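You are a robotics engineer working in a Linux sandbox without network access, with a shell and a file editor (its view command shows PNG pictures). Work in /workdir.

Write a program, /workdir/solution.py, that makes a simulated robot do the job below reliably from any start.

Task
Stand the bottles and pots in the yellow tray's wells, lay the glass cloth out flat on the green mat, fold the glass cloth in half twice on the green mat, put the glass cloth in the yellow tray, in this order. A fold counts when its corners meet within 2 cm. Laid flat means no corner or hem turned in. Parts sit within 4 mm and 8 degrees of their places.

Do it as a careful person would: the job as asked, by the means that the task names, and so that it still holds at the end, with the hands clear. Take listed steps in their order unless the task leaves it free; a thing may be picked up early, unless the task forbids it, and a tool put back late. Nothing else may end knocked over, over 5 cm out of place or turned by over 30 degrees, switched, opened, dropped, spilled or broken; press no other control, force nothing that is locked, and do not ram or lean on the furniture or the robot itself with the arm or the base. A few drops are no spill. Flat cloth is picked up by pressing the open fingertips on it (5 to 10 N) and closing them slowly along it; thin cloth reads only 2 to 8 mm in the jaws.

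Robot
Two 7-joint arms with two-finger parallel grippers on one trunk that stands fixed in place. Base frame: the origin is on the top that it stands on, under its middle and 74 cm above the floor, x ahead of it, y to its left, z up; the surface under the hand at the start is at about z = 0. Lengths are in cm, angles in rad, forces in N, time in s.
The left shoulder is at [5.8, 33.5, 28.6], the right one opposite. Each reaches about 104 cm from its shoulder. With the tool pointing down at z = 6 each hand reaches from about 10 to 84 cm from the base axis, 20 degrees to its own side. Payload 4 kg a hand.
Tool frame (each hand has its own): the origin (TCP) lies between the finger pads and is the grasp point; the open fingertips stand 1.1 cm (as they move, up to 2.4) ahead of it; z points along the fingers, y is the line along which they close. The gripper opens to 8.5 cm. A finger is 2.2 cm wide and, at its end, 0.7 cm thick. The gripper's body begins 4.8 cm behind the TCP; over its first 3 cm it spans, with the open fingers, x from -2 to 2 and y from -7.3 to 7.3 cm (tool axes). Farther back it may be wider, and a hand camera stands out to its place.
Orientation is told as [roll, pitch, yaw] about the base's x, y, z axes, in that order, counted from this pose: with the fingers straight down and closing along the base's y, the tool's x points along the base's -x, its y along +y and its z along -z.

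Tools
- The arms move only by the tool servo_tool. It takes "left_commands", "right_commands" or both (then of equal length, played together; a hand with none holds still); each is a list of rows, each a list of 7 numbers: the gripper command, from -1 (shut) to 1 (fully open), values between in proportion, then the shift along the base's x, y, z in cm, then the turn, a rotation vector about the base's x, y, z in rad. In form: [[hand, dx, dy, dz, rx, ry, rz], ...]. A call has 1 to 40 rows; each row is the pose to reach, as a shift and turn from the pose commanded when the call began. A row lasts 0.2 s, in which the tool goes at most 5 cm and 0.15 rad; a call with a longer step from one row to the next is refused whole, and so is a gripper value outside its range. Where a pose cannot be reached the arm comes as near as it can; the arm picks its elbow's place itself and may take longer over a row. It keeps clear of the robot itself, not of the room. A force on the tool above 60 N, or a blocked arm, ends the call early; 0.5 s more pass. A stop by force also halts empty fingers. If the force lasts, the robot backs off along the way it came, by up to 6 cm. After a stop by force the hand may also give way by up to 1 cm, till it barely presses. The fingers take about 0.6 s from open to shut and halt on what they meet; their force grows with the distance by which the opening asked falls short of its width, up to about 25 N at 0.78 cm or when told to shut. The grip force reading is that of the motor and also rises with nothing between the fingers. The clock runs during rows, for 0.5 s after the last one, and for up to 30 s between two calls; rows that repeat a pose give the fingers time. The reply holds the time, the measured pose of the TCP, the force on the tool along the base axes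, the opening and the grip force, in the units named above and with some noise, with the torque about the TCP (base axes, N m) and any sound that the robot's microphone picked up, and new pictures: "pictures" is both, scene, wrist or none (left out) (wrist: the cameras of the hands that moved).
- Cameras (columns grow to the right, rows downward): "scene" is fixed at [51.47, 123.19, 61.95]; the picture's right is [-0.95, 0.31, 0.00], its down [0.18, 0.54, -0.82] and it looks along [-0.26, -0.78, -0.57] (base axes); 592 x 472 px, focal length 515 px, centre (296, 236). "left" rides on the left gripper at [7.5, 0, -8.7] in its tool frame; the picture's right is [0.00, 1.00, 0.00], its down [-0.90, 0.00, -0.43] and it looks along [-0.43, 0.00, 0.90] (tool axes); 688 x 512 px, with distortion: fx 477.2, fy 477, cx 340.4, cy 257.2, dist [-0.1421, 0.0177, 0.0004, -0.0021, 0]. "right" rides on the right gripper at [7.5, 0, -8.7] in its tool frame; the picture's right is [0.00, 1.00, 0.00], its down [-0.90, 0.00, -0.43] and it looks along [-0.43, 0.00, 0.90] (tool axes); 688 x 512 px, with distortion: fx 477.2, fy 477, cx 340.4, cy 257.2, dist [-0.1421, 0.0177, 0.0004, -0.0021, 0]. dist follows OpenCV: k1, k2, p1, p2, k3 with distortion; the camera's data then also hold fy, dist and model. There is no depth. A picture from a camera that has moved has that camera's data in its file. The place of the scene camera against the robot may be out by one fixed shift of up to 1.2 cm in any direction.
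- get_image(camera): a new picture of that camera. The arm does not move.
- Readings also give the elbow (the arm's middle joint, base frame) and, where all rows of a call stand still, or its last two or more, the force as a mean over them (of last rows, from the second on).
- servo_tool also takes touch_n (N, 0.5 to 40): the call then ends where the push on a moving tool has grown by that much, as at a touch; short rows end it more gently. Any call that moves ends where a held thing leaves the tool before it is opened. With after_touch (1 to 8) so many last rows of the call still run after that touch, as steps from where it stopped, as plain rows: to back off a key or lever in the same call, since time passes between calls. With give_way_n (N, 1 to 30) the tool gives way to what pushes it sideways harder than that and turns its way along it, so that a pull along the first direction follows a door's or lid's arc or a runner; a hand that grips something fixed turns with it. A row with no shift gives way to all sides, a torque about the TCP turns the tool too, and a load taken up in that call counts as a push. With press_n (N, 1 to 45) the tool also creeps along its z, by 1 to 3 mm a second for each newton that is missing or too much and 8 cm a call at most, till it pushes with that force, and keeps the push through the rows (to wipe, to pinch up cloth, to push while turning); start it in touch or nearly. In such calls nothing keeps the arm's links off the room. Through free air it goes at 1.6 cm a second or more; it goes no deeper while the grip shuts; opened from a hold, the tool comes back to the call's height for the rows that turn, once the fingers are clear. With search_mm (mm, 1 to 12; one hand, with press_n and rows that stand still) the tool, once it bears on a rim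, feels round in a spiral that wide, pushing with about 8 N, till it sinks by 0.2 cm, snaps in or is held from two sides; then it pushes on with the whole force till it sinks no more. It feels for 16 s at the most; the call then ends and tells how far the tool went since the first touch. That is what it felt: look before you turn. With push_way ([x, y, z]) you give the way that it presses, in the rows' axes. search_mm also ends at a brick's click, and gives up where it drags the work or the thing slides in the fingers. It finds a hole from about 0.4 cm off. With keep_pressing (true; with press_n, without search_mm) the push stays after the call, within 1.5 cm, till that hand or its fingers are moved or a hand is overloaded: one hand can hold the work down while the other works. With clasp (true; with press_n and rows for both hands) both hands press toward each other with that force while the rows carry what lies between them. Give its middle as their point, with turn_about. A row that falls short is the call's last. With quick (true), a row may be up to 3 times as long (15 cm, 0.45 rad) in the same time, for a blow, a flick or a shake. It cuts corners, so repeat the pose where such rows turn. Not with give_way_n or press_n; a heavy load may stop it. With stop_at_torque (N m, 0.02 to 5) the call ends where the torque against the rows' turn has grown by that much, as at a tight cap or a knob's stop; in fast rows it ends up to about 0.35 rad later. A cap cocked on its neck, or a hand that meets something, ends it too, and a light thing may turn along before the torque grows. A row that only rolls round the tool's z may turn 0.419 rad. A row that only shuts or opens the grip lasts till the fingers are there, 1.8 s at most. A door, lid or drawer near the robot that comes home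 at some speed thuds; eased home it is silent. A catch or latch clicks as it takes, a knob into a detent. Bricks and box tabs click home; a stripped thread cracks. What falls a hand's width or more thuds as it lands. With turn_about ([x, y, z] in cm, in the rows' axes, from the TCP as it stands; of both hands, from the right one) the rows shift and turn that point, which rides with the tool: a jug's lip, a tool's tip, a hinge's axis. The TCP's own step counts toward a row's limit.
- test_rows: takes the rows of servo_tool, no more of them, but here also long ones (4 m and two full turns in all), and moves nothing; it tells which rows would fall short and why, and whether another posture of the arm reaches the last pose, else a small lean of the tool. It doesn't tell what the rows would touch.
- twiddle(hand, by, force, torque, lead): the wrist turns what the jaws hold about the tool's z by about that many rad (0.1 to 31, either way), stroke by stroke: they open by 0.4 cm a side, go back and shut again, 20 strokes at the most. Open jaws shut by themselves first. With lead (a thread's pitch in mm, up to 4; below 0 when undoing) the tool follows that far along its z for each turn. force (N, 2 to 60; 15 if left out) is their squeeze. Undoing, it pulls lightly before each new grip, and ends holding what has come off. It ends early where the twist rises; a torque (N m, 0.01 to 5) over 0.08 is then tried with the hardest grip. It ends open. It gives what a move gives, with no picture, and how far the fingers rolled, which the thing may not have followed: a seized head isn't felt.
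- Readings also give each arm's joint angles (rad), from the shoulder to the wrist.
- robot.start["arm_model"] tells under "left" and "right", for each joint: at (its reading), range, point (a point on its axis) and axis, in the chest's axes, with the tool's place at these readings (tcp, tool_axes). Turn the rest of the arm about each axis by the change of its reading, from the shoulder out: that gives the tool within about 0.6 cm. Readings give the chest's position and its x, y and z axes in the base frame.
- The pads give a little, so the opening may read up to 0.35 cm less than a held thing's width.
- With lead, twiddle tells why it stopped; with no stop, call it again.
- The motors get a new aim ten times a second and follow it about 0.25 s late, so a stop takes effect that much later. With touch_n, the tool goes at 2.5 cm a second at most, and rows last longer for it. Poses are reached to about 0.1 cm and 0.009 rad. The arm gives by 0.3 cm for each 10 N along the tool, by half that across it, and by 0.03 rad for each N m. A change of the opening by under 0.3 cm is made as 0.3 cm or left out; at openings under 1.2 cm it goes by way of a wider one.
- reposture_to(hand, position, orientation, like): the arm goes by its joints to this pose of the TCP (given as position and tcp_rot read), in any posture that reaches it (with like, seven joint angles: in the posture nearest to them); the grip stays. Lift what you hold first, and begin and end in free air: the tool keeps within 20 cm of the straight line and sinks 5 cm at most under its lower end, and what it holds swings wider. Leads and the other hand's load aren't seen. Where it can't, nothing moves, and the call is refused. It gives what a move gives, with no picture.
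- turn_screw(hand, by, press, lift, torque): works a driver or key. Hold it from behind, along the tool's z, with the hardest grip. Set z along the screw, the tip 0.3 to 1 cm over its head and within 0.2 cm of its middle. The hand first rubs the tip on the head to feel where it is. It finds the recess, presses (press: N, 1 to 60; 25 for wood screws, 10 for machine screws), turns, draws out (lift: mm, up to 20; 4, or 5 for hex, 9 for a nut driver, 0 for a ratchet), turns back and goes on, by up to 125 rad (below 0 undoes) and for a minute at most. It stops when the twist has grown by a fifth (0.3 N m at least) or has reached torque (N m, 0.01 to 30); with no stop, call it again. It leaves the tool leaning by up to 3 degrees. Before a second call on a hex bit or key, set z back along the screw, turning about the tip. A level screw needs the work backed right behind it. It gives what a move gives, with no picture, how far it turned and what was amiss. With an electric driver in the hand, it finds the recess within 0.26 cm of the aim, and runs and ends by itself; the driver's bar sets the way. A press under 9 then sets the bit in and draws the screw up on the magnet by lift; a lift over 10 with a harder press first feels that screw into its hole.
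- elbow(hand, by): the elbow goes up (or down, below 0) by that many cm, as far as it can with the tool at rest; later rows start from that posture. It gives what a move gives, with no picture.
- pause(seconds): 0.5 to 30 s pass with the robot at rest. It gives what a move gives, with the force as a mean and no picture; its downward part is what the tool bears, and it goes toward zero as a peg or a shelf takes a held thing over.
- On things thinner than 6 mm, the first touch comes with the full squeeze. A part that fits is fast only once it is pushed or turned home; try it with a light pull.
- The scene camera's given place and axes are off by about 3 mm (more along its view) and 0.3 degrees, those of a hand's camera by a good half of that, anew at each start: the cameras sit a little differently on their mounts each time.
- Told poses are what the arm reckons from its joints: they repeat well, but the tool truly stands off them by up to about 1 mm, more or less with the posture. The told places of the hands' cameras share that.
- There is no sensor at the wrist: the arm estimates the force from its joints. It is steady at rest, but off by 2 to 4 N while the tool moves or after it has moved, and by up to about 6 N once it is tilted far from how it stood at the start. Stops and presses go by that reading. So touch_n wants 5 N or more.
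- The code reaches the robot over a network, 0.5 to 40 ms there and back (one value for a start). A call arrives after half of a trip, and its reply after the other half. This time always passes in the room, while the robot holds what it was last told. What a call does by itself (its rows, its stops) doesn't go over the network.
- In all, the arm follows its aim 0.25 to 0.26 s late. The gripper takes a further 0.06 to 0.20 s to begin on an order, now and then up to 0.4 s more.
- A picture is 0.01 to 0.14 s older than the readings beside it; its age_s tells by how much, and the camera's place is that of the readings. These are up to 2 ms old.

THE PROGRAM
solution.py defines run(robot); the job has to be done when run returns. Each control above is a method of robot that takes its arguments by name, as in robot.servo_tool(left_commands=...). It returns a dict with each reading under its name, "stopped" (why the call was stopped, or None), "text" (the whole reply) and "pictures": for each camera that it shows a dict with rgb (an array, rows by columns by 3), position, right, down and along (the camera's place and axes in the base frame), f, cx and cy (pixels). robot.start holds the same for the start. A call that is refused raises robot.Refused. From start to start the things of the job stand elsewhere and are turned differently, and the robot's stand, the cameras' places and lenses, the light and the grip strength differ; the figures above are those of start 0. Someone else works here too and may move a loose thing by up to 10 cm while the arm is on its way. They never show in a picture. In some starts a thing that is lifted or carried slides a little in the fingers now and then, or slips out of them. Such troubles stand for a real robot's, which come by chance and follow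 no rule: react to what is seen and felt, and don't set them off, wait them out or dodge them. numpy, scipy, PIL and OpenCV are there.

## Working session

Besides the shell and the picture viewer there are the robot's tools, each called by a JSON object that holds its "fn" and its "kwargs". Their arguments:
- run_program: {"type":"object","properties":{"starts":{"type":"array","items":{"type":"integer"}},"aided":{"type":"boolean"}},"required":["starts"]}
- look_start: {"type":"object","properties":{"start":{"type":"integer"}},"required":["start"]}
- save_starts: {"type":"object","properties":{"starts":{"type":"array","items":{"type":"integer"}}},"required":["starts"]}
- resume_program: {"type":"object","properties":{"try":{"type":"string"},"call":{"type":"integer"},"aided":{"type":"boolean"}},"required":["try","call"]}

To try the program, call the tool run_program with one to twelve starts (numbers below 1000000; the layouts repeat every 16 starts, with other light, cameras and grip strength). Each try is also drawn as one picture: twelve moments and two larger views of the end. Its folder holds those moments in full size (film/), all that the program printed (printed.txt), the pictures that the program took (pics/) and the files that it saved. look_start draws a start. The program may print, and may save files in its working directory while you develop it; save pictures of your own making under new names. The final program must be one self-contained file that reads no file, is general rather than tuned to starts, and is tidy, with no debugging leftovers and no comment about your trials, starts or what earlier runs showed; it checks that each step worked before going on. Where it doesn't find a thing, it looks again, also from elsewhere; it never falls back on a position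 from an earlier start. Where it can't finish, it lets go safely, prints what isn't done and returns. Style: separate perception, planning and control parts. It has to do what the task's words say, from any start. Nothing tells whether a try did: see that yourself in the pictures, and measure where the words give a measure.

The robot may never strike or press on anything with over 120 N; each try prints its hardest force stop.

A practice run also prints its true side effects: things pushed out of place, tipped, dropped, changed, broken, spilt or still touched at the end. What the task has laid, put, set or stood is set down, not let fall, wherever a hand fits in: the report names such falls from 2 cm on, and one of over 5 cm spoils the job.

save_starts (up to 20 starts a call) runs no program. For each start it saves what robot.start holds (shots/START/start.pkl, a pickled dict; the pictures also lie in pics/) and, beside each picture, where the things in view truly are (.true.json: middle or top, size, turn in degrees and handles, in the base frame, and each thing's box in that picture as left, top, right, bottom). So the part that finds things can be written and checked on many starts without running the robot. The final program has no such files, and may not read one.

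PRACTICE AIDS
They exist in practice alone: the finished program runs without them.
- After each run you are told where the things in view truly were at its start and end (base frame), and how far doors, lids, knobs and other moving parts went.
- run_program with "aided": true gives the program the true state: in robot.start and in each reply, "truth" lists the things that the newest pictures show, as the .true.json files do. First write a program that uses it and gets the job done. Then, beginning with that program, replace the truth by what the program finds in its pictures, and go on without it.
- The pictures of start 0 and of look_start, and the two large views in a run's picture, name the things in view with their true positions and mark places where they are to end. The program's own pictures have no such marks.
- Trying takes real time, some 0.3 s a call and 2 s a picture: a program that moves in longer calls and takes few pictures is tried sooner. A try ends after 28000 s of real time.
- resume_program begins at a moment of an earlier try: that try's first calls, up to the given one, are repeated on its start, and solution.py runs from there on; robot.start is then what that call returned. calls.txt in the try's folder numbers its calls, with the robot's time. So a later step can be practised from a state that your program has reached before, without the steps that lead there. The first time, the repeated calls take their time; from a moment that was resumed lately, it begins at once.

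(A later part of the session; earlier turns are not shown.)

{"fn": "run_program", "kwargs": {"starts": [0,1,2,3]}}

```text
start 0: the program ran to its end; ended at 100 s after 55 calls; force stops 0; side effects: none; picture: runs/055_start0/film.png
truly, at the start (base frame, cm): resin bottle middle [4.3, 13.6, 4.1], turned 131.0 degrees; hardener bottle middle [0.7, 56.9, 3.3], turned 13.0 degrees; pigment pot middle [11.6, 15.8, 2.1], turned -127.0 degrees; gel coat pot middle [5.5, 73.2, 2.4], turned -13.0 degrees; glass cloth middle [31.0, 5.8, 2.0], its own corners [[25.6, 0.7, 0.9], [28.2, 13.8, 0.1], [24.0, 10.5, 3.4], [41.3, -0.9, 0.1]], 27% lying open; green mat top [23.5, 43.0, 0.3], turned -90.0 degrees; yellow tray top [32.1, 77.5, 0.4], turned -90.0 degrees; yellow tray middle [28.5, 77.5, 1.2], turned 90.0 degrees; shackle pack middle [28.5, -15.0, 0.8], turned 5.0 degrees
truly, at the end (base frame, cm): resin bottle middle [4.3, 13.6, 4.1], turned 131.0 degrees; hardener bottle middle [0.7, 56.9, 3.3], turned 13.0 degrees; pigment pot middle [11.6, 15.8, 2.1], turned -127.0 degrees; gel coat pot middle [5.5, 73.2, 2.4], turned -13.0 degrees; glass cloth middle [31.0, 5.8, 2.0], its own corners [[25.6, 0.7, 0.9], [28.2, 13.8, 0.1], [24.0, 10.5, 3.4], [41.3, -0.9, 0.1]], 27% lying open; green mat top [23.5, 43.0, 0.3], turned -90.0 degrees; yellow tray top [32.1, 77.5, 0.4], turned -90.0 degrees; shackle pack middle [28.5, -15.0, 0.8], turned 5.0 degrees; brown mailer right inner wall middle [32.0, -26.6, 0.2], turned to 0.0 degrees (shut 90.0, open 0.0); brown mailer right front ear middle [40.4, -34.6, 0.2], turned to -0.0 degrees (shut 90.0, open 0.0); brown mailer right outer wall middle [32.0, -33.5, 0.2], turned to -0.0 degrees (shut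 90.0, open 0.0); brown mailer front wall middle [40.5, -46.0, 0.2], turned to 0.0 degrees (shut 90.0, open 0.0); yellow tray middle [28.5, 77.5, 1.2], turned 90.0 degrees; brown mailer middle [32.0, -46.0, 0.2], turned 90.0 degrees; brown mailer right lid wing middle [15.0, -35.5, 0.2], turned to 0.0 degrees (shut 90.0, open 0.0)
truly, parts that move: brown mailer right front ear turns from 90 (shut) to 0 (open) degrees: -0 at the start, -0 to -0 on the way, -0 at the end; brown mailer right inner wall turns from 90 (shut) to 0 (open) degrees: 0 at the start, 0 to 0 on the way, 0 at the end; brown mailer right wall top turns from 90 (shut) to 0 (open) degrees: 0 at the start, 0 to 0 on the way, 0 at the end; brown mailer right outer wall turns from 90 (shut) to 0 (open) degrees: -0 at the start, -0 to -0 on the way, -0 at the end; brown mailer right back ear turns from 90 (shut) to 0 (open) degrees: 0 at the start, 0 to 0 on the way, 0 at the end; brown mailer back wall turns from 90 (shut) to 0 (open) degrees: -0 at the start, -0 to -0 on the way, -0 at the end; brown mailer lid turns from 90 (shut) to 0 (open) degrees: -0 at the start, -0 to -0 on the way, -0 at the end; brown mailer right lid wing turns from 90 (shut) to 0 (open) degrees: 0 at the start, 0 to 0 on the way, 0 at the end

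start 1: the program ran to its end; ended at 96 s after 54 calls; force stops 0; side effects: none; picture: runs/055_start1/film.png
truly, at the start (base frame, cm): resin bottle middle [14.8, 6.8, 4.1], turned -178.0 degrees; hardener bottle middle [5.7, 73.2, 3.3], turned -74.0 degrees; pigment pot middle [15.4, 0.3, 2.1], turned -79.0 degrees; gel coat pot middle [3.6, 65.6, 2.4], turned -173.0 degrees; glass cloth middle [33.6, 1.9, 2.0], its own corners [[30.5, -3.0, 1.8], [30.4, 8.2, 1.0], [27.1, 5.4, 2.8], [44.3, -7.6, 0.2]], 25% lying open; green mat top [23.5, 38.0, 0.3], turned -90.0 degrees; yellow tray top [32.1, 72.5, 0.4], turned -90.0 degrees; yellow tray middle [28.5, 72.5, 1.2], turned 90.0 degrees; shackle pack middle [28.5, -20.0, 0.8], turned 5.0 degrees
truly, at the end (base frame, cm): resin bottle middle [14.8, 6.8, 4.1], turned -178.0 degrees; hardener bottle middle [5.7, 73.2, 3.3], turned -74.0 degrees; pigment pot middle [15.4, 0.3, 2.1], turned -79.0 degrees; gel coat pot middle [3.6, 65.6, 2.4], turned -173.0 degrees; glass cloth middle [33.6, 1.9, 2.0], its own corners [[30.5, -3.0, 1.8], [30.4, 8.2, 1.0], [27.1, 5.4, 2.8], [44.3, -7.6, 0.2]], 25% lying open; green mat top [23.5, 38.0, 0.3], turned -90.0 degrees; yellow tray top [32.1, 72.5, 0.4], turned -90.0 degrees; shackle pack middle [28.5, -20.0, 0.8], turned 5.0 degrees; yellow tray middle [28.5, 72.5, 1.2], turned 90.0 degrees

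start 2: the program ran to its end; ended at 91 s after 52 calls; force stops 0; side effects: none; picture: runs/055_start2/film.png
truly, at the start (base frame, cm): resin bottle middle [13.8, 9.3, 4.1], turned -88.0 degrees; hardener bottle middle [3.1, 69.5, 3.3], turned -111.0 degrees; pigment pot middle [7.8, 8.1, 2.1], turned -157.0 degrees; gel coat pot middle [1.6, 77.3, 2.4], turned -120.0 degrees; glass cloth middle [27.0, 3.9, 1.7], its own corners [[19.3, 1.9, 2.7], [23.3, 13.7, 0.3], [24.7, 9.7, 1.8], [35.5, -8.6, 0.1]], 29% lying open; green mat top [23.5, 43.0, 0.3], turned -90.0 degrees; yellow tray top [32.1, 77.5, 0.4], turned -90.0 degrees; shackle pack middle [28.5, -15.0, 0.8], turned 5.0 degrees; brown mailer right inner wall middle [32.0, -26.6, 0.2], turned to 0.0 degrees (shut 90.0, open 0.0); yellow tray middle [28.5, 77.5, 1.2], turned 90.0 degrees; brown mailer right wall top middle [32.0, -30.0, 0.2], turned to 0.0 degrees (shut 90.0, open 0.0)
truly, at the end (base frame, cm): resin bottle middle [13.8, 9.3, 4.1], turned -88.0 degrees; hardener bottle middle [3.1, 69.5, 3.3], turned -111.0 degrees; pigment pot middle [7.8, 8.1, 2.1], turned -157.0 degrees; gel coat pot middle [1.6, 77.3, 2.4], turned -120.0 degrees; glass cloth middle [27.0, 3.9, 1.7], its own corners [[19.3, 1.9, 2.7], [23.3, 13.7, 0.3], [24.7, 9.7, 1.8], [35.5, -8.6, 0.1]], 29% lying open; green mat top [23.5, 43.0, 0.3], turned -90.0 degrees; yellow tray top [32.1, 77.5, 0.4], turned -90.0 degrees; shackle pack middle [28.5, -15.0, 0.8], turned 5.0 degrees; brown mailer right inner wall middle [32.0, -26.6, 0.2], turned to 0.0 degrees (shut 90.0, open 0.0); yellow tray middle [28.5, 77.5, 1.2], turned 90.0 degrees; brown mailer middle [32.0, -46.0, 0.2], turned 90.0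 degrees; brown mailer back wall middle [23.4, -46.0, 0.2], turned to -0.0 degrees (shut 90.0, open 0.0)
truly, parts that move: brown mailer right inner wall turns from 90 (shut) to 0 (open) degrees: 0 at the start, 0 to 0 on the way, 0 at the end; brown mailer right wall top turns from 90 (shut) to 0 (open) degrees: 0 at the start, 0 to 0 on the way, 0 at the end; brown mailer right front ear turns from 90 (shut) to 0 (open) degrees: -0 at the start, -0 to -0 on the way, -0 at the end; brown mailer right outer wall turns from 90 (shut) to 0 (open) degrees: -0 at the start, -0 to -0 on the way, -0 at the end; brown mailer front wall turns from 90 (shut) to 0 (open) degrees: 0 at the start, 0 to 0 on the way, 0 at the end; brown mailer right back ear turns from 90 (shut) to 0 (open) degrees: 0 at the start, 0 to 0 on the way, 0 at the end; brown mailer back wall turns from 90 (shut) to 0 (open) degrees: -0 at the start, -0 to -0 on the way, -0 at the end; brown mailer left front ear turns from 90 (shut) to 0 (open) degrees: -0 at the start, -0 to -0 on the way, -0 at the end

start 3: the program ran to its end; ended at 109 s after 57 calls; force stops 0; side effects: none; picture: runs/055_start3/film.png
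truly, at the start (base frame, cm): resin bottle middle [8.4, 17.4, 4.1], turned 27.0 degrees; hardener bottle middle [8.4, 80.3, 3.3], turned -158.0 degrees; pigment pot middle [7.2, 8.8, 2.1], turned -90.0 degrees; gel coat pot middle [6.5, 71.9, 2.4], turned 96.0 degrees; glass cloth middle [32.7, 0.8, 1.8], its own corners [[25.9, -3.9, 0.1], [28.5, 6.7, 1.3], [24.4, 4.7, 2.7], [43.7, -3.9, 0.1]], 29% lying open; yellow tray top [32.1, 77.5, 0.4], turned -90.0 degrees; shackle pack middle [28.5, -15.0, 0.8], turned 5.0 degrees; yellow tray middle [28.5, 77.5, 1.2], turned 90.0 degrees; brown mailer right inner wall middle [32.0, -26.6, 0.2], turned to 0.0 degrees (shut 90.0, open 0.0)
truly, at the end (base frame, cm): hardener bottle middle [8.4, 80.3, 3.3], turned -158.0 degrees; pigment pot middle [7.2, 8.8, 2.1], turned -90.0 degrees; gel coat pot middle [6.5, 71.9, 2.4], turned 96.0 degrees; glass cloth middle [32.7, 0.8, 1.8], its own corners [[25.9, -3.9, 0.1], [28.5, 6.7, 1.3], [24.4, 4.7, 2.7], [43.7, -3.9, 0.1]], 29% lying open; yellow tray top [32.1, 77.5, 0.4], turned -90.0 degrees; shackle pack middle [28.5, -15.0, 0.8], turned 5.0 degrees; brown mailer right inner wall middle [32.0, -26.6, 0.2], turned to 0.0 degrees (shut 90.0, open 0.0); brown mailer right wall top middle [32.0, -30.0, 0.2], turned to 0.0 degrees (shut 90.0, open 0.0); brown mailer right outer wall middle [32.0, -33.5, 0.2], turned to -0.0 degrees (shut 90.0, open 0.0); brown mailer right back ear middle [23.6, -34.6, 0.2], turned to 0.0 degrees (shut 90.0, open 0.0); brown mailer front wall middle [40.5, -46.0, 0.2], turned to 0.0 degrees (shut 90.0, open 0.0); yellow tray middle [28.5, 77.5, 1.2], turned 90.0 degrees; brown mailer middle [32.0, -46.0, 0.2], turned 90.0 degrees; brown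 mailer right lid wing middle [15.0, -35.5, 0.2], turned to 0.0 degrees (shut 90.0, open 0.0); brown mailer back wall middle [23.4, -46.0, 0.2], turned to -0.0 degrees (shut 90.0, open 0.0)
truly, parts that move: brown mailer right inner wall turns from 90 (shut) to 0 (open) degrees: 0 at the start, 0 to 0 on the way, 0 at the end; brown mailer right front ear turns from 90 (shut) to 0 (open) degrees: -0 at the start, -0 to -0 on the way, -0 at the end; brown mailer front wall turns from 90 (shut) to 0 (open) degrees: 0 at the start, 0 to 0 on the way, 0 at the end; brown mailer back wall turns from 90 (shut) to 0 (open) degrees: -0 at the start, -0 to -0 on the way, -0 at the end; brown mailer right lid wing turns from 90 (shut) to 0 (open) degrees: 0 at the start, 0 to 0 on the way, 0 at the end; brown mailer left front ear turns from 90 (shut) to 0 (open) degrees: -0 at the start, -0 to -0 on the way, -0 at the end; brown mailer left outer wall turns from 90 (shut) to 0 (open) degrees: -0 at the start, -0 to -0 on the way, -0 at the end; brown mailer lid turns from 90 (shut) to 0 (open) degrees: -0 at the start, -0 to -0 on the way, -0 at the end
```

```bash
cd /workdir && ls && wc -l src/* && cat dev/build.sh && cat dev/x22.py && ls runs | tail -20
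```

```text
__pycache__
dev
old
pics
runs
shots
solution.py
src
start0
    72 src/10_head.py
   127 src/20_geometry.py
   319 src/30_perception.py
   103 src/35_cloth_perception.py
   317 src/40_planning.py
   456 src/50_cloth_planning.py
   159 src/60_control.py
   261 src/70_job_containers.py
   232 src/80_job_cloth.py
    33 src/90_run.py
  2079 total
#!/bin/bash
cd /workdir
if [ -z "$1" ]; then cat src/*.py > solution.py; else cat src/*.py dev/harness.py dev/xlib.py dev/$1.py > solution.py; fi
cat src/*.py > dev/sol.py
python3 -m py_compile solution.py && python3 dev/fake.py | grep -v '\[\]$' | grep -v "\['STEP', 'yaw'\]" | cut -c1-200; date
def run(robot):
    spy = Spy(robot); scout = Scout(Rig(spy)); rig = scout.rig; data = []
    def note(tag, h):
        data.append((tag, h, rig.joints(h), rig.pose(h), rig.state[h + '_elbow'])); log(tag, h, rig.pose(h)[0], rig.joints(h), rig.state[h + '_elbow'])
    def go(h, keys, n, tag):
        poses = [(np.array(k[:3], float), hand_axes(k[3])) for k in keys]
        rig.travel(h, at_safe_height(poses[0]), 0.0); rig.move({h: poses[:1]}); note('start ' + tag, h)
        rows = [(p, 0.0) for a, b in zip(poses, poses[1:]) for p in between(a, b, 2.8, 0.13)]
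        for i in range(0, len(rows), n):
            rig.send({h: rows[i:i + n]}); note(tag, h)
            if rig.state[h + '_elbow'][0] < -13: break
    def up(h):
        rig.state = spy.elbow(hand=h, by=30); log(rig.state['text'][:150]); note('elbow', h)
    try:
        scout.park('right')
        y0 = [np.pi * 0.75, -np.pi * 0.25, np.pi * 1.25, np.pi * 0.25][START % 4]
        path = [(43, 53, 8, y0), (35, 50, 22, y0), (32, 42, 34, y0), (24, 22, 34, y0), (12, 21, 34, y0), (25, 21, 20, y0), (45, 21, 8, y0)]
        go('left', path, 4, 'a'); up('left')
        go('left', path[:4], 40, 'b'); up('left')
        rig.move({'left': [(np.array([12, 21, 34.]), hand_axes(y0))]}); note('c', 'left'); up('left')
        go('left', [(35, 15, 12, y0), (35, 15, 34, y0), (51, 18, 34, y0), (51, 18, 18, y0), (20, 12, 14, y0), (15, 10, 20, y0)], 5, 'd')
        j = rig.joints('left')[6]
        for k in range(4):
            rig.roll('left', -np.sign(j) * 0.7 * np.sign(rig.arms['left'].pivots[6] @ rig.arms['left'].tool[1][:, 2])); note('roll', 'left')
            if rig.state['left_elbow'][0] < -13: break
        up('left')
        scout.park('left')
        go('right', [(43, 22, 8, y0), (35, 18, 22, y0), (32, 10, 34, y0), (24, -8, 34, y0), (12, -8, 34, y0), (25, -8, 20, y0), (45, -8, 8, y0)], 5, 'e'); up('right')
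    except Exception: log(_tb.format_exc())
    _pk.dump(data, open('data.pkl', 'wb'))
053_start4
053_start6
053_start7
053_start9
054_start0
054_start1
054_start10
054_start11
054_start2
054_start3
054_start4
054_start5
054_start6
054_start7
054_start8
054_start9
055_start0
055_start1
055_start2
055_start3
```

```bash
cd /workdir && cat src/10_head* src/20_geometry* src/40_planning*
```

```text
"""Packs the hull repair kit.

The bottles and pots go into the yellow tray's wells; the glass cloth is spread on the green mat,
folded in half twice and laid in the tray.

Parts: the kit's measures, geometry, perception, planning, control, and the job that joins them.
Lengths are in cm, angles in rad, places in the robot's base frame. A pose is (position, axes).
"""
from collections import namedtuple
from dataclasses import dataclass
from itertools import permutations, product

import cv2
import numpy as np
from scipy.ndimage import gaussian_filter1d
from scipy.optimize import least_squares
from scipy.spatial.distance import cdist
from scipy.spatial.transform import Rotation

# ======================================================================================
# The kit and the hands
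# ======================================================================================

HANDS = ('left', 'right')
OPEN = 8.5
FINGER_HALF_WIDTH = 1.1
FINGER_END = 0.7
CAMERA_MOUNT = np.array([7.5, 0.0, -8.7])
CAMERA_PITCH = np.arctan2(0.43, 0.903)

MAT_SIDE = 41.6
MAT_TOP = 0.3
CLOTH_SIDE = 31.2
FOLDED_SIZES = ((31.5, 31.5), (15.8, 31.7), (15.9, 16.0))   # of the outline, by the number of folds

# The instruction board leans back behind the mat.
BOARD_WIDTH, BOARD_HEIGHT, BOARD_SLOPE = 42.0, 26.5, 0.94

# The tray's own x runs from its wells toward its recess.
TRAY_SIZE = np.array([28.8, 21.6])
TRAY_TOP = 2.4
TRAY_FLOOR = 0.4
RECESS_AT = np.array([3.6, 0.0])
RECESS_SIDE = 19.6


@dataclass(frozen=True)
class Container:
    name: str
    radius: float        # of the body
    shoulder: float      # height at which the body ends
    cap_radius: float
    height: float
    grip_height: float   # where the pads take it
    grip_width: float
    hue: tuple           # log(red / green) and log(blue / green) of the body, less those of white
    well_at: tuple       # in the tray's own frame
    well_radius: float


CONTAINERS = (
    Container('resin bottle', 2.1, 6.0, 1.3, 8.2, 4.4, 4.2, (0.74, -1.13), (-10.8, -7.9), 2.25),
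    Container('hardener bottle', 1.3, 4.8, 0.9, 6.5, 3.6, 2.6, (1.38, -0.32), (-10.8, -3.0), 1.45),
    Container('pigment pot', 1.6, 3.1, 1.7, 4.1, 3.6, 3.4, (0.52, 0.8), (-10.8, 1.5), 1.75),
    Container('gel coat pot', 2.5, 3.6, 2.6, 4.7, 3.9, 5.2, (-0.45, 0.68), (-10.8, 7.3), 2.65),
)


class Trouble(Exception):
    """A step did not work out; the caller looks again and tries anew."""


# ======================================================================================
# Geometry
# ======================================================================================

X, Y, UP = np.eye(3)
FINGERS_DOWN = np.diag([-1.0, 1.0, -1.0])
SQUARE = np.array([(-0.5, -0.5), (0.5, -0.5), (0.5, 0.5), (-0.5, 0.5)])


def norm(v):
    return np.linalg.norm(v, axis=-1)


def unit(v):
    v = np.asarray(v, float)
    return v / (np.linalg.norm(v) + 1e-12)


def wrap(angle):
    return (angle + np.pi) % (2 * np.pi) - np.pi


def heading(v):
    return np.arctan2(v[1], v[0])


def direction(angle):
    return np.array([np.cos(angle), np.sin(angle)])


def left_of(v):
    return np.array([-v[1], v[0]])


def cross2(a, b):
    return a[..., 0] * b[..., 1] - a[..., 1] * b[..., 0]


def at(xy, z=0.0):
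    return np.array([xy[0], xy[1], z], float)


def turn(axis, angle):
    return Rotation.from_rotvec(unit(axis) * angle).as_matrix()


def turn_between(start, end):
    return Rotation.from_matrix(end @ start.T).as_rotvec()


def blend(start, end, share):
    """The pose that share of the way from one pose to another."""
    return start[0] + share * (end[0] - start[0]), Rotation.from_rotvec(share * turn_between(start[1], end[1])).as_matrix() @ start[1]


def nearest_rotation(matrix):
    u, _, vt = np.linalg.svd(matrix)
    return u @ vt


def hand_axes(yaw, lean=0.0):
    """Fingers down, closing across the heading yaw. The camera is on the side opposite to that
    heading; a positive lean swings the fingertips toward the camera's side."""
    return turn(UP, yaw) @ turn(Y, lean) @ FINGERS_DOWN


def reaching_axes(way, slope, side):
    """Fingers that point along the heading way and down by the slope, one above the other. The camera
    is to their left (side 1) or right (side -1)."""
    along, aside = at(np.cos(slope) * direction(way), -np.sin(slope)), side * at(left_of(direction(way)))
    return np.column_stack([aside, np.cross(along, aside), along])


def fingertip_reach(opening):
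    """How far the fingertips stand ahead of the TCP."""
    return 2.4 - 1.3 * (max(opening - 0.9, 0.0) / 7.6) ** 2


def camera_over(xy, height, yaw, slant):
    """The tool's pose from which its camera sees xy in mid picture, slant away from the vertical."""
    axes = hand_axes(yaw, CAMERA_PITCH - slant)
    eye = at(xy - direction(yaw) * height * np.tan(slant), height)
    return eye - axes @ CAMERA_MOUNT, axes


@dataclass
class Frame:
    """A place and a heading on the bench."""
    origin: np.ndarray
    yaw: float

    @property
    def axes(self):
        return np.array([direction(self.yaw), left_of(direction(self.yaw))])

    def to_base(self, local):
        return self.origin + np.asarray(local, float) @ self.axes

    def to_local(self, xy):
        return (np.asarray(xy, float)[..., :2] - self.origin) @ self.axes.T


def box_distance(local, half):
    """Signed distance from a box with the given half sizes."""
    d = np.abs(local) - half
    return norm(np.maximum(d, 0)) + np.minimum(d.max(-1), 0)


def segment_distance(points, a, b):
    a, b = np.asarray(a, float), np.asarray(b, float)
    t = np.clip((points - a) @ (b - a) / ((b - a) @ (b - a) + 1e-12), 0, 1)
    return norm(points - a - t[..., None] * (b - a))


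def fit_line(points):
    """A point on the best line, its direction from first to last point, and the worst misfit."""
    centre = points.mean(0)
    along = np.linalg.svd(points - centre, full_matrices=False)[2][0]
    if along @ (points[-1] - points[0]) < 0:
        along = -along
    return centre, along, np.abs(cross2(points - centre, along)).max()


def lines_meet(p, d, q, e):
    return p + d * cross2(q - p, e) / (cross2(d, e) + 1e-9)


# ======================================================================================
# Planning: the arms, the room, and ways through it
# ======================================================================================

SAFE_HEIGHT = 20.0


def fill_box(low, high, radius):
    """Balls (rows of x, y, z, radius) that fill a box."""
    ticks = [np.linspace(a + radius, b - radius, max(1, int(np.ceil((b - a) / radius)) - 1)) for a, b in zip(low, high)]
    centres = np.stack(np.meshgrid(*ticks), -1).reshape(-1, 3)
    return np.c_[centres, np.full(len(centres), radius)]


def fill_rod(a, b, radius):
    centres = np.linspace(a, b, int(norm(np.subtract(b, a)) / 2.5) + 2)
    return np.c_[centres, np.full(len(centres), radius)]


def placed(balls, pose):
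    return np.c_[pose[0] + balls[:, :3] @ pose[1].T, balls[:, 3]]


def gap_between(some, others):
    return (cdist(some[:, :3], others[:, :3]) - some[:, 3:] - others[:, 3]).min()


def finger_balls(opening):
    """The fingers and their links, in the tool frame."""
    inner, tip = opening / 2, fingertip_reach(opening)
    one = np.vstack([fill_box((-1.15, inner - 0.05, tip - 4.0), (1.15, inner + 0.85, tip + 0.05), 0.45),
                     fill_box((-1.0, inner + 0.2, tip - 4.0), (1.0, inner + 1.6, tip - 1.6), 0.7),
                     fill_box((-1.9, inner - 0.2, tip - 6.4), (1.9, inner + 2.8, tip - 3.9), 0.9)])
    return np.vstack([one, one * [1, -1, 1, 1]])


HAND_BODY = np.vstack([fill_box((-2, -7.3, -9.0), (2, 7.3, -4.8), 1.5),
                       fill_box((3, -2.4, -12.5), (10.2, 2.4, -7.0), 1.5),
                       fill_box((3, -4.8, -20.0), (10.2, 4.8, -14.5), 2.0),
                       fill_box((-7, -2.5, -12.5), (-3, 2.5, -8.0), 1.5),
                       fill_rod((0, 0, -11.5), (0, 0, -31.0), 4.7)])


def hand_balls(pose, opening):
    return placed(np.vstack([finger_balls(opening), HAND_BODY]), pose)


class Arm:
    """The kinematics of one arm."""

    def __init__(self, start, hand):
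        model = start['arm_model'][hand]
        chest, origin = np.array(start['chest axes'], float).T, np.array(start['chest position'], float)
        self.low, self.high = np.array(model['range']).T + [[0.03], [-0.03]]
        self.points = np.array(model['point']) @ chest.T + origin
        self.pivots = np.array([unit(a) for a in model['axis']]) @ chest.T
        self.tool = (chest @ model['tcp'] + origin, nearest_rotation(chest @ np.array(model['tool_axes']).T))
        self.tool, self.points, self.pivots = self.forward(-np.array(model['at']))
        self.base = self.points[0, :2]

    def forward(self, joints):
        """The tool's pose, and a point on each joint's axis with that axis."""
        axes, shift = np.eye(3), np.zeros(3)
        points, pivots = np.zeros((7, 3)), np.zeros((7, 3))
        for i, step in enumerate(Rotation.from_rotvec(self.pivots * np.asarray(joints)[:, None]).as_matrix()):
            points[i], pivots[i] = axes @ self.points[i] + shift, axes @ self.pivots[i]
            axes = axes @ step
            shift = points[i] - axes @ self.points[i]
        return (axes @ self.tool[0] + shift, axes @ self.tool[1]), points, pivots

    def follow(self, pose, joints):
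        """The joints near the given ones that reach the pose, or None."""
        joints = np.array(joints, float)
        for _ in range(15):
            (position, axes), points, pivots = self.forward(joints)
            error = np.r_[(pose[0] - position) / 30, turn_between(axes, pose[1])]
            if norm(error) < 2e-3:
                return joints
            jacobian = np.vstack([np.cross(pivots, position - points).T / 30, pivots.T]) * [1, 1, 0.3, 1, 1, 1, 1]
            step = jacobian.T @ np.linalg.solve(jacobian @ jacobian.T + 1e-3 * np.eye(6), error)
            step[2] *= 0.3
            joints = np.clip(joints + step * min(1, 0.4 / np.abs(step).max()), self.low, self.high)
        return None

    def posture(self, pose):
        """The joints that reach the pose with the elbow at its highest, or None."""
        upper, lower = norm(self.points[3] - self.points[1]), norm(self.points[5] - self.points[3])
        span = pose[0] - pose[1][:, 2] * norm(self.tool[0] - self.points[5]) - at(self.base, self.points[1, 2])
        bend = (span @ span - upper ** 2 - lower ** 2) / (2 * upper * lower)
        if not np.cos(self.high[3]) < bend < 0.97:
            return None
        elbow = np.arccos(bend)
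        shoulder = np.arctan2(norm(span[:2]), span[2]) - np.arctan2(lower * np.sin(elbow), upper + lower * bend)
        joints = np.array([heading(span) * np.sign(self.pivots[0, 2]), shoulder, 0, elbow, 0, 0, 0])
        (_, axes), _, pivots = self.forward(joints)
        wrist = nearest_rotation(np.column_stack([np.cross(pivots[5], pivots[4]), pivots[5], pivots[4]]))
        a, b, c = Rotation.from_matrix(wrist.T @ pose[1] @ axes.T @ wrist).as_euler('ZYZ')
        if abs(a) > np.pi / 2:
            a, b, c = wrap(a + np.pi), -b, wrap(c + np.pi)
        joints[4:] = a, b, c * np.sign(pivots[6] @ pivots[4])
        if np.any(joints < self.low) or np.any(joints > self.high):
            return None
        return self.follow(pose, joints)

    def column_balls(self):
        return fill_rod(at(self.base, 1.0), at(self.base, self.points[1, 2]), 4.9)

    def link_balls(self, joints):
        points = self.forward(joints)[1]
        return np.vstack([fill_rod(points[1], points[3], 5.6), fill_rod(points[3], points[5], 5.2)])

    def balls(self, joints, opening):
        return np.vstack([self.link_balls(joints), hand_balls(self.forward(joints)[0], opening)])


class Room:
    """What is known of the bench and the things on it, as room to keep clear of."""

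    def __init__(self, arms):
        self.arms = arms
        self.mat = None
        self.bench_edge = None
        self.board_votes = np.zeros(len(BOARD_PLACES))
        self.tray = None
        self.cloth = None
        self.standing = {}   # container: (x, y, z) of its foot
        self.parking = {hand: (at(arms[hand].base + out, 30), hand_axes(np.pi)) for hand, out in zip(HANDS, ([34, 22], [32, -12]))}
        self.parked = {hand: arms[hand].posture(pose) for hand, pose in self.parking.items()}

    def surface(self, xy):
        return MAT_TOP if np.abs(self.mat.to_local(xy)).max() < MAT_SIDE / 2 else 0.0

    def well_foot(self, kind):
        return at(self.tray.to_base(kind.well_at), TRAY_FLOOR)

    def fixed_distance(self, p):
        """Distance from the camera pole between the arms, and from the wall and the instruction
        board behind the mat."""
        pole = segment_distance(p, (0, 0, 8), (-13, 0, 75)) - 2.2
        foot = np.maximum(segment_distance(p[..., :2], (-0.5, 0), (-10, 0)) - 5.8, p[..., 2] - 11)
        if self.mat is None:
            return np.minimum(pole, foot)
        local, z = self.mat.to_local(p), p[..., 2]
        ahead, aside = np.moveaxis(BOARD_PLACES[np.argmax(self.board_votes)].to_local(local), -1, 0)
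        board = np.maximum.reduce([(ahead - 0.5) * np.sin(BOARD_SLOPE) + z * np.cos(BOARD_SLOPE),
                                   np.abs(aside) - BOARD_WIDTH / 2 - 1, z - BOARD_HEIGHT])
        return np.minimum.reduce([pole, foot, board, local[..., 0] + 48.5])

    def on_bench(self, xy):
        free = self.fixed_distance(np.concatenate([xy, np.zeros_like(xy[..., :1])], -1)) > 0
        if self.tray is not None:
            free &= box_distance(self.tray.to_local(xy), TRAY_SIZE / 2) > 0
        return free & (xy[..., 0] < self.bench_edge)

    def cloth_ground(self, xy):
        ahead, aside = np.moveaxis(self.mat.to_local(xy), -1, 0)
        return (xy[..., 0] < self.bench_edge - 0.3) & (ahead > -MAT_SIDE / 2) & (aside < 47) & (norm(xy) > 7)

    def clearance(self, balls, skip=None):
        p, gaps = balls[:, :3], []
        if self.tray is not None:
            local = self.tray.to_local(p)
            gaps.append(np.maximum(box_distance(np.c_[local, p[:, 2]], np.r_[TRAY_SIZE / 2, TRAY_TOP - 0.6]),
                                   -box_distance(local - RECESS_AT, RECESS_SIDE / 2)))
        for kind, foot in self.standing.items():
            if kind is not skip:
                off = norm(p[:, :2] - foot[:2])
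                for radius, top in ((kind.radius, kind.shoulder + 0.4), (kind.cap_radius, kind.height)):
                    gaps.append(box_distance(np.c_[off, p[:, 2] - foot[2]], (radius, top)))
        return float((np.minimum.reduce(gaps + [self.fixed_distance(p)]) - balls[:, 3]).min())

    def hand_clearance(self, pose, opening, skip=None):
        """The gap between a hand and the room, the arms' columns included."""
        balls = hand_balls(pose, opening)
        columns = [(segment_distance(balls[:, :3], at(arm.base), at(arm.base, arm.points[1, 2])) - balls[:, 3]).min() - 6.0
                   for arm in self.arms.values()]
        return min(self.clearance(balls, skip), *columns)

    def swing_is_clear(self, hand, start, end, other_arm):
        """Whether the straight way between two postures keeps well off everything."""
        for joints in np.linspace(start, end, 3 + int(np.abs(end - start).max() / 0.15))[1:-1]:
            balls = self.arms[hand].balls(joints, OPEN)
            if self.clearance(balls) < 1.5 or (balls[:, 2] - balls[:, 3]).min() < 9 or gap_between(balls, other_arm) < 0:
                return False
        return True

    def postures_along(self, hand, poses, joints):
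        """The joints at each pose in turn, or None where the arm cannot follow with its links clear."""
        arm, postures = self.arms[hand], []
        for pose in poses:
            joints = None if joints is None else arm.follow(pose, joints)
            if joints is None or abs(joints[2]) > 1.0 or self.clearance(arm.link_balls(joints)) < 2:
                return None
            postures.append(joints)
        return postures

    def can_follow(self, hand, poses):
        return self.postures_along(hand, poses, self.arms[hand].posture(poses[0])) is not None

    def arms_apart(self, postures, opening):
        return gap_between(*(self.arms[hand].balls(postures[hand], opening) for hand in HANDS))


def between(start, end, step=3.0, step_turn=0.25):
    """Poses along the straight way from one pose to another, the first left out."""
    count = max(1, int(np.ceil(max(norm(end[0] - start[0]) / step, norm(turn_between(start[1], end[1])) / step_turn))))
    return [blend(start, end, share) for share in np.arange(1, count + 1) / count]


def through(poses):
    """Poses close together along the straight ways through the given ones."""
    return poses[:1] + [pose for leg in zip(poses, poses[1:]) for pose in between(*leg, 5.0)]


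def raised(pose, by):
    return pose[0] + by * UP, pose[1]


def shifted(pose, by):
    return pose[0] + at(by), pose[1]


def backed(pose, by):
    return pose[0] - by * pose[1][:, 2], pose[1]


def at_safe_height(pose):
    return raised(pose, max(0.0, SAFE_HEIGHT - pose[0][2]))


def wrist_twist(arm, xy, yaw):
    """A hand's yaw, counted from the middle of the wrist's range at that place."""
    return wrap(yaw - heading(xy - arm.base) - np.pi)


# ======================================================================================
# Planning: bottles and pots
# ======================================================================================

Hold = namedtuple('Hold', 'yaw lean')


def holding_pose(kind, foot, hold):
    """The tool's pose when it holds a container that stands at foot."""
    axes = hand_axes(hold.yaw, hold.lean)
    ahead = fingertip_reach(kind.grip_width) - 1.25 + 0.9 * abs(np.sin(hold.lean))
    return foot + kind.grip_height * UP - ahead * axes[:, 2], axes


def best_hold(room, hand, kind, foot, lean, opening, enough):
    """The roomiest hold with that lean on a container at foot, with its cost, or None."""
    arm, found = room.arms[hand], []
    for yaw in room.tray.yaw + np.arange(24) * np.pi / 12:
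        twist, pose = abs(wrist_twist(arm, foot[:2], yaw)), holding_pose(kind, foot, Hold(yaw, lean))
        if twist < 2.5 and arm.posture(pose) is not None:
            gap = min(room.hand_clearance(backed(pose, by), opening, kind) for by in (0, 2, 5, 11))
            if gap > 0.13 * enough:
                found.append((2 * max(0, enough - gap) + 0.3 * twist, Hold(yaw, lean)))
    for cost, hold in sorted(found):
        pose = holding_pose(kind, foot, hold)
        over = backed(pose, 11)
        if room.can_follow(hand, between(at_safe_height(over), over) + between(over, raised(pose, -0.5))):
            return cost, hold
    return None


def plan_put(room, hand, kind, goal, lean):
    return best_hold(room, hand, kind, goal, lean, kind.grip_width + 1.2, 0.8)


def plan_holds(room, hand, kind, foot, goal):
    """How to take a container, and how to hold it at its goal: (take, put, opening) or None."""
    plans = []
    for lean in (0.0, -0.25, 0.25, -0.45, 0.45, -0.6, -0.8):
        put = plan_put(room, hand, kind, goal, lean)
        for spare in (3.0, 1.6):
            opening = min(OPEN, kind.grip_width + spare)
            take = put and best_hold(room, hand, kind, foot, lean, opening, 2.0)
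            if take and plan_carry(room, hand, kind, foot, take[1], goal + 4 * UP, put[1]):
                plans.append((take[0] + put[0] + 4 * abs(lean) + 0.3 * (3 - spare), take[1], put[1], opening))
                if take[0] < 0.8:
                    break
        if plans and min(plans)[0] < 1.3 + 4 * abs(lean):
            break
    return min(plans)[1:] if plans else None


def plan_carry(room, hand, kind, start, take, end, put):
    """Poses that take an upright container round the arm's column from start to end (its foot),
    no higher than the things on the way ask for."""
    arm = room.arms[hand]
    (near, far), angles = [norm(p[:2] - arm.base) for p in (start, end)], [heading(p[:2] - arm.base) for p in (start, end)]
    twists = wrist_twist(arm, start[:2], take.yaw), wrist_twist(arm, end[:2], put.yaw)
    count = int(max(abs(angles[1] - angles[0]) * 35 + abs(far - near), 14 * abs(twists[1] - twists[0])) / 2.5) + 3
    for bulge in (0, 6, 12, 20):
        spots, holds, heights = [], [], []
        for s in np.linspace(0, 1, count):
            angle = angles[0] + s * (angles[1] - angles[0])
            spots.append(arm.base + direction(angle) * (near + s * (far - near) + bulge * np.sin(np.pi * s) ** 0.7))
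            holds.append(Hold(angle + np.pi + twists[0] + s * (twists[1] - twists[0]), take.lean))
            for z in np.arange(1.5, 16):
                foot = at(spots[-1], z)
                load = np.c_[np.linspace(foot, foot + kind.height * UP, 4) + kind.radius * UP, np.full(4, kind.radius)]
                load[0] = (*(foot + 0.6 * kind.radius * UP), 1.2 * kind.radius)
                over_cloth = room.cloth is not None and z < 7.5 and room.cloth.distance(spots[-1]) < 3 + kind.radius
                if not over_cloth and room.clearance(load, kind) > 0.4 and \
                        room.hand_clearance(holding_pose(kind, foot, holds[-1]), kind.grip_width, kind) > 1.0:
                    break
            heights.append(z)
        heights = [max(h - 1.5 * max(0, abs(i - k) - 1) for k, h in enumerate(heights)) for i in range(count)]
        heights[-1] = max(heights[-1], end[2])
        poses = [holding_pose(kind, at(xy, z), hold) for xy, z, hold in zip(spots, heights, holds)]
        if room.can_follow(hand, poses):
            return poses
    return None
```

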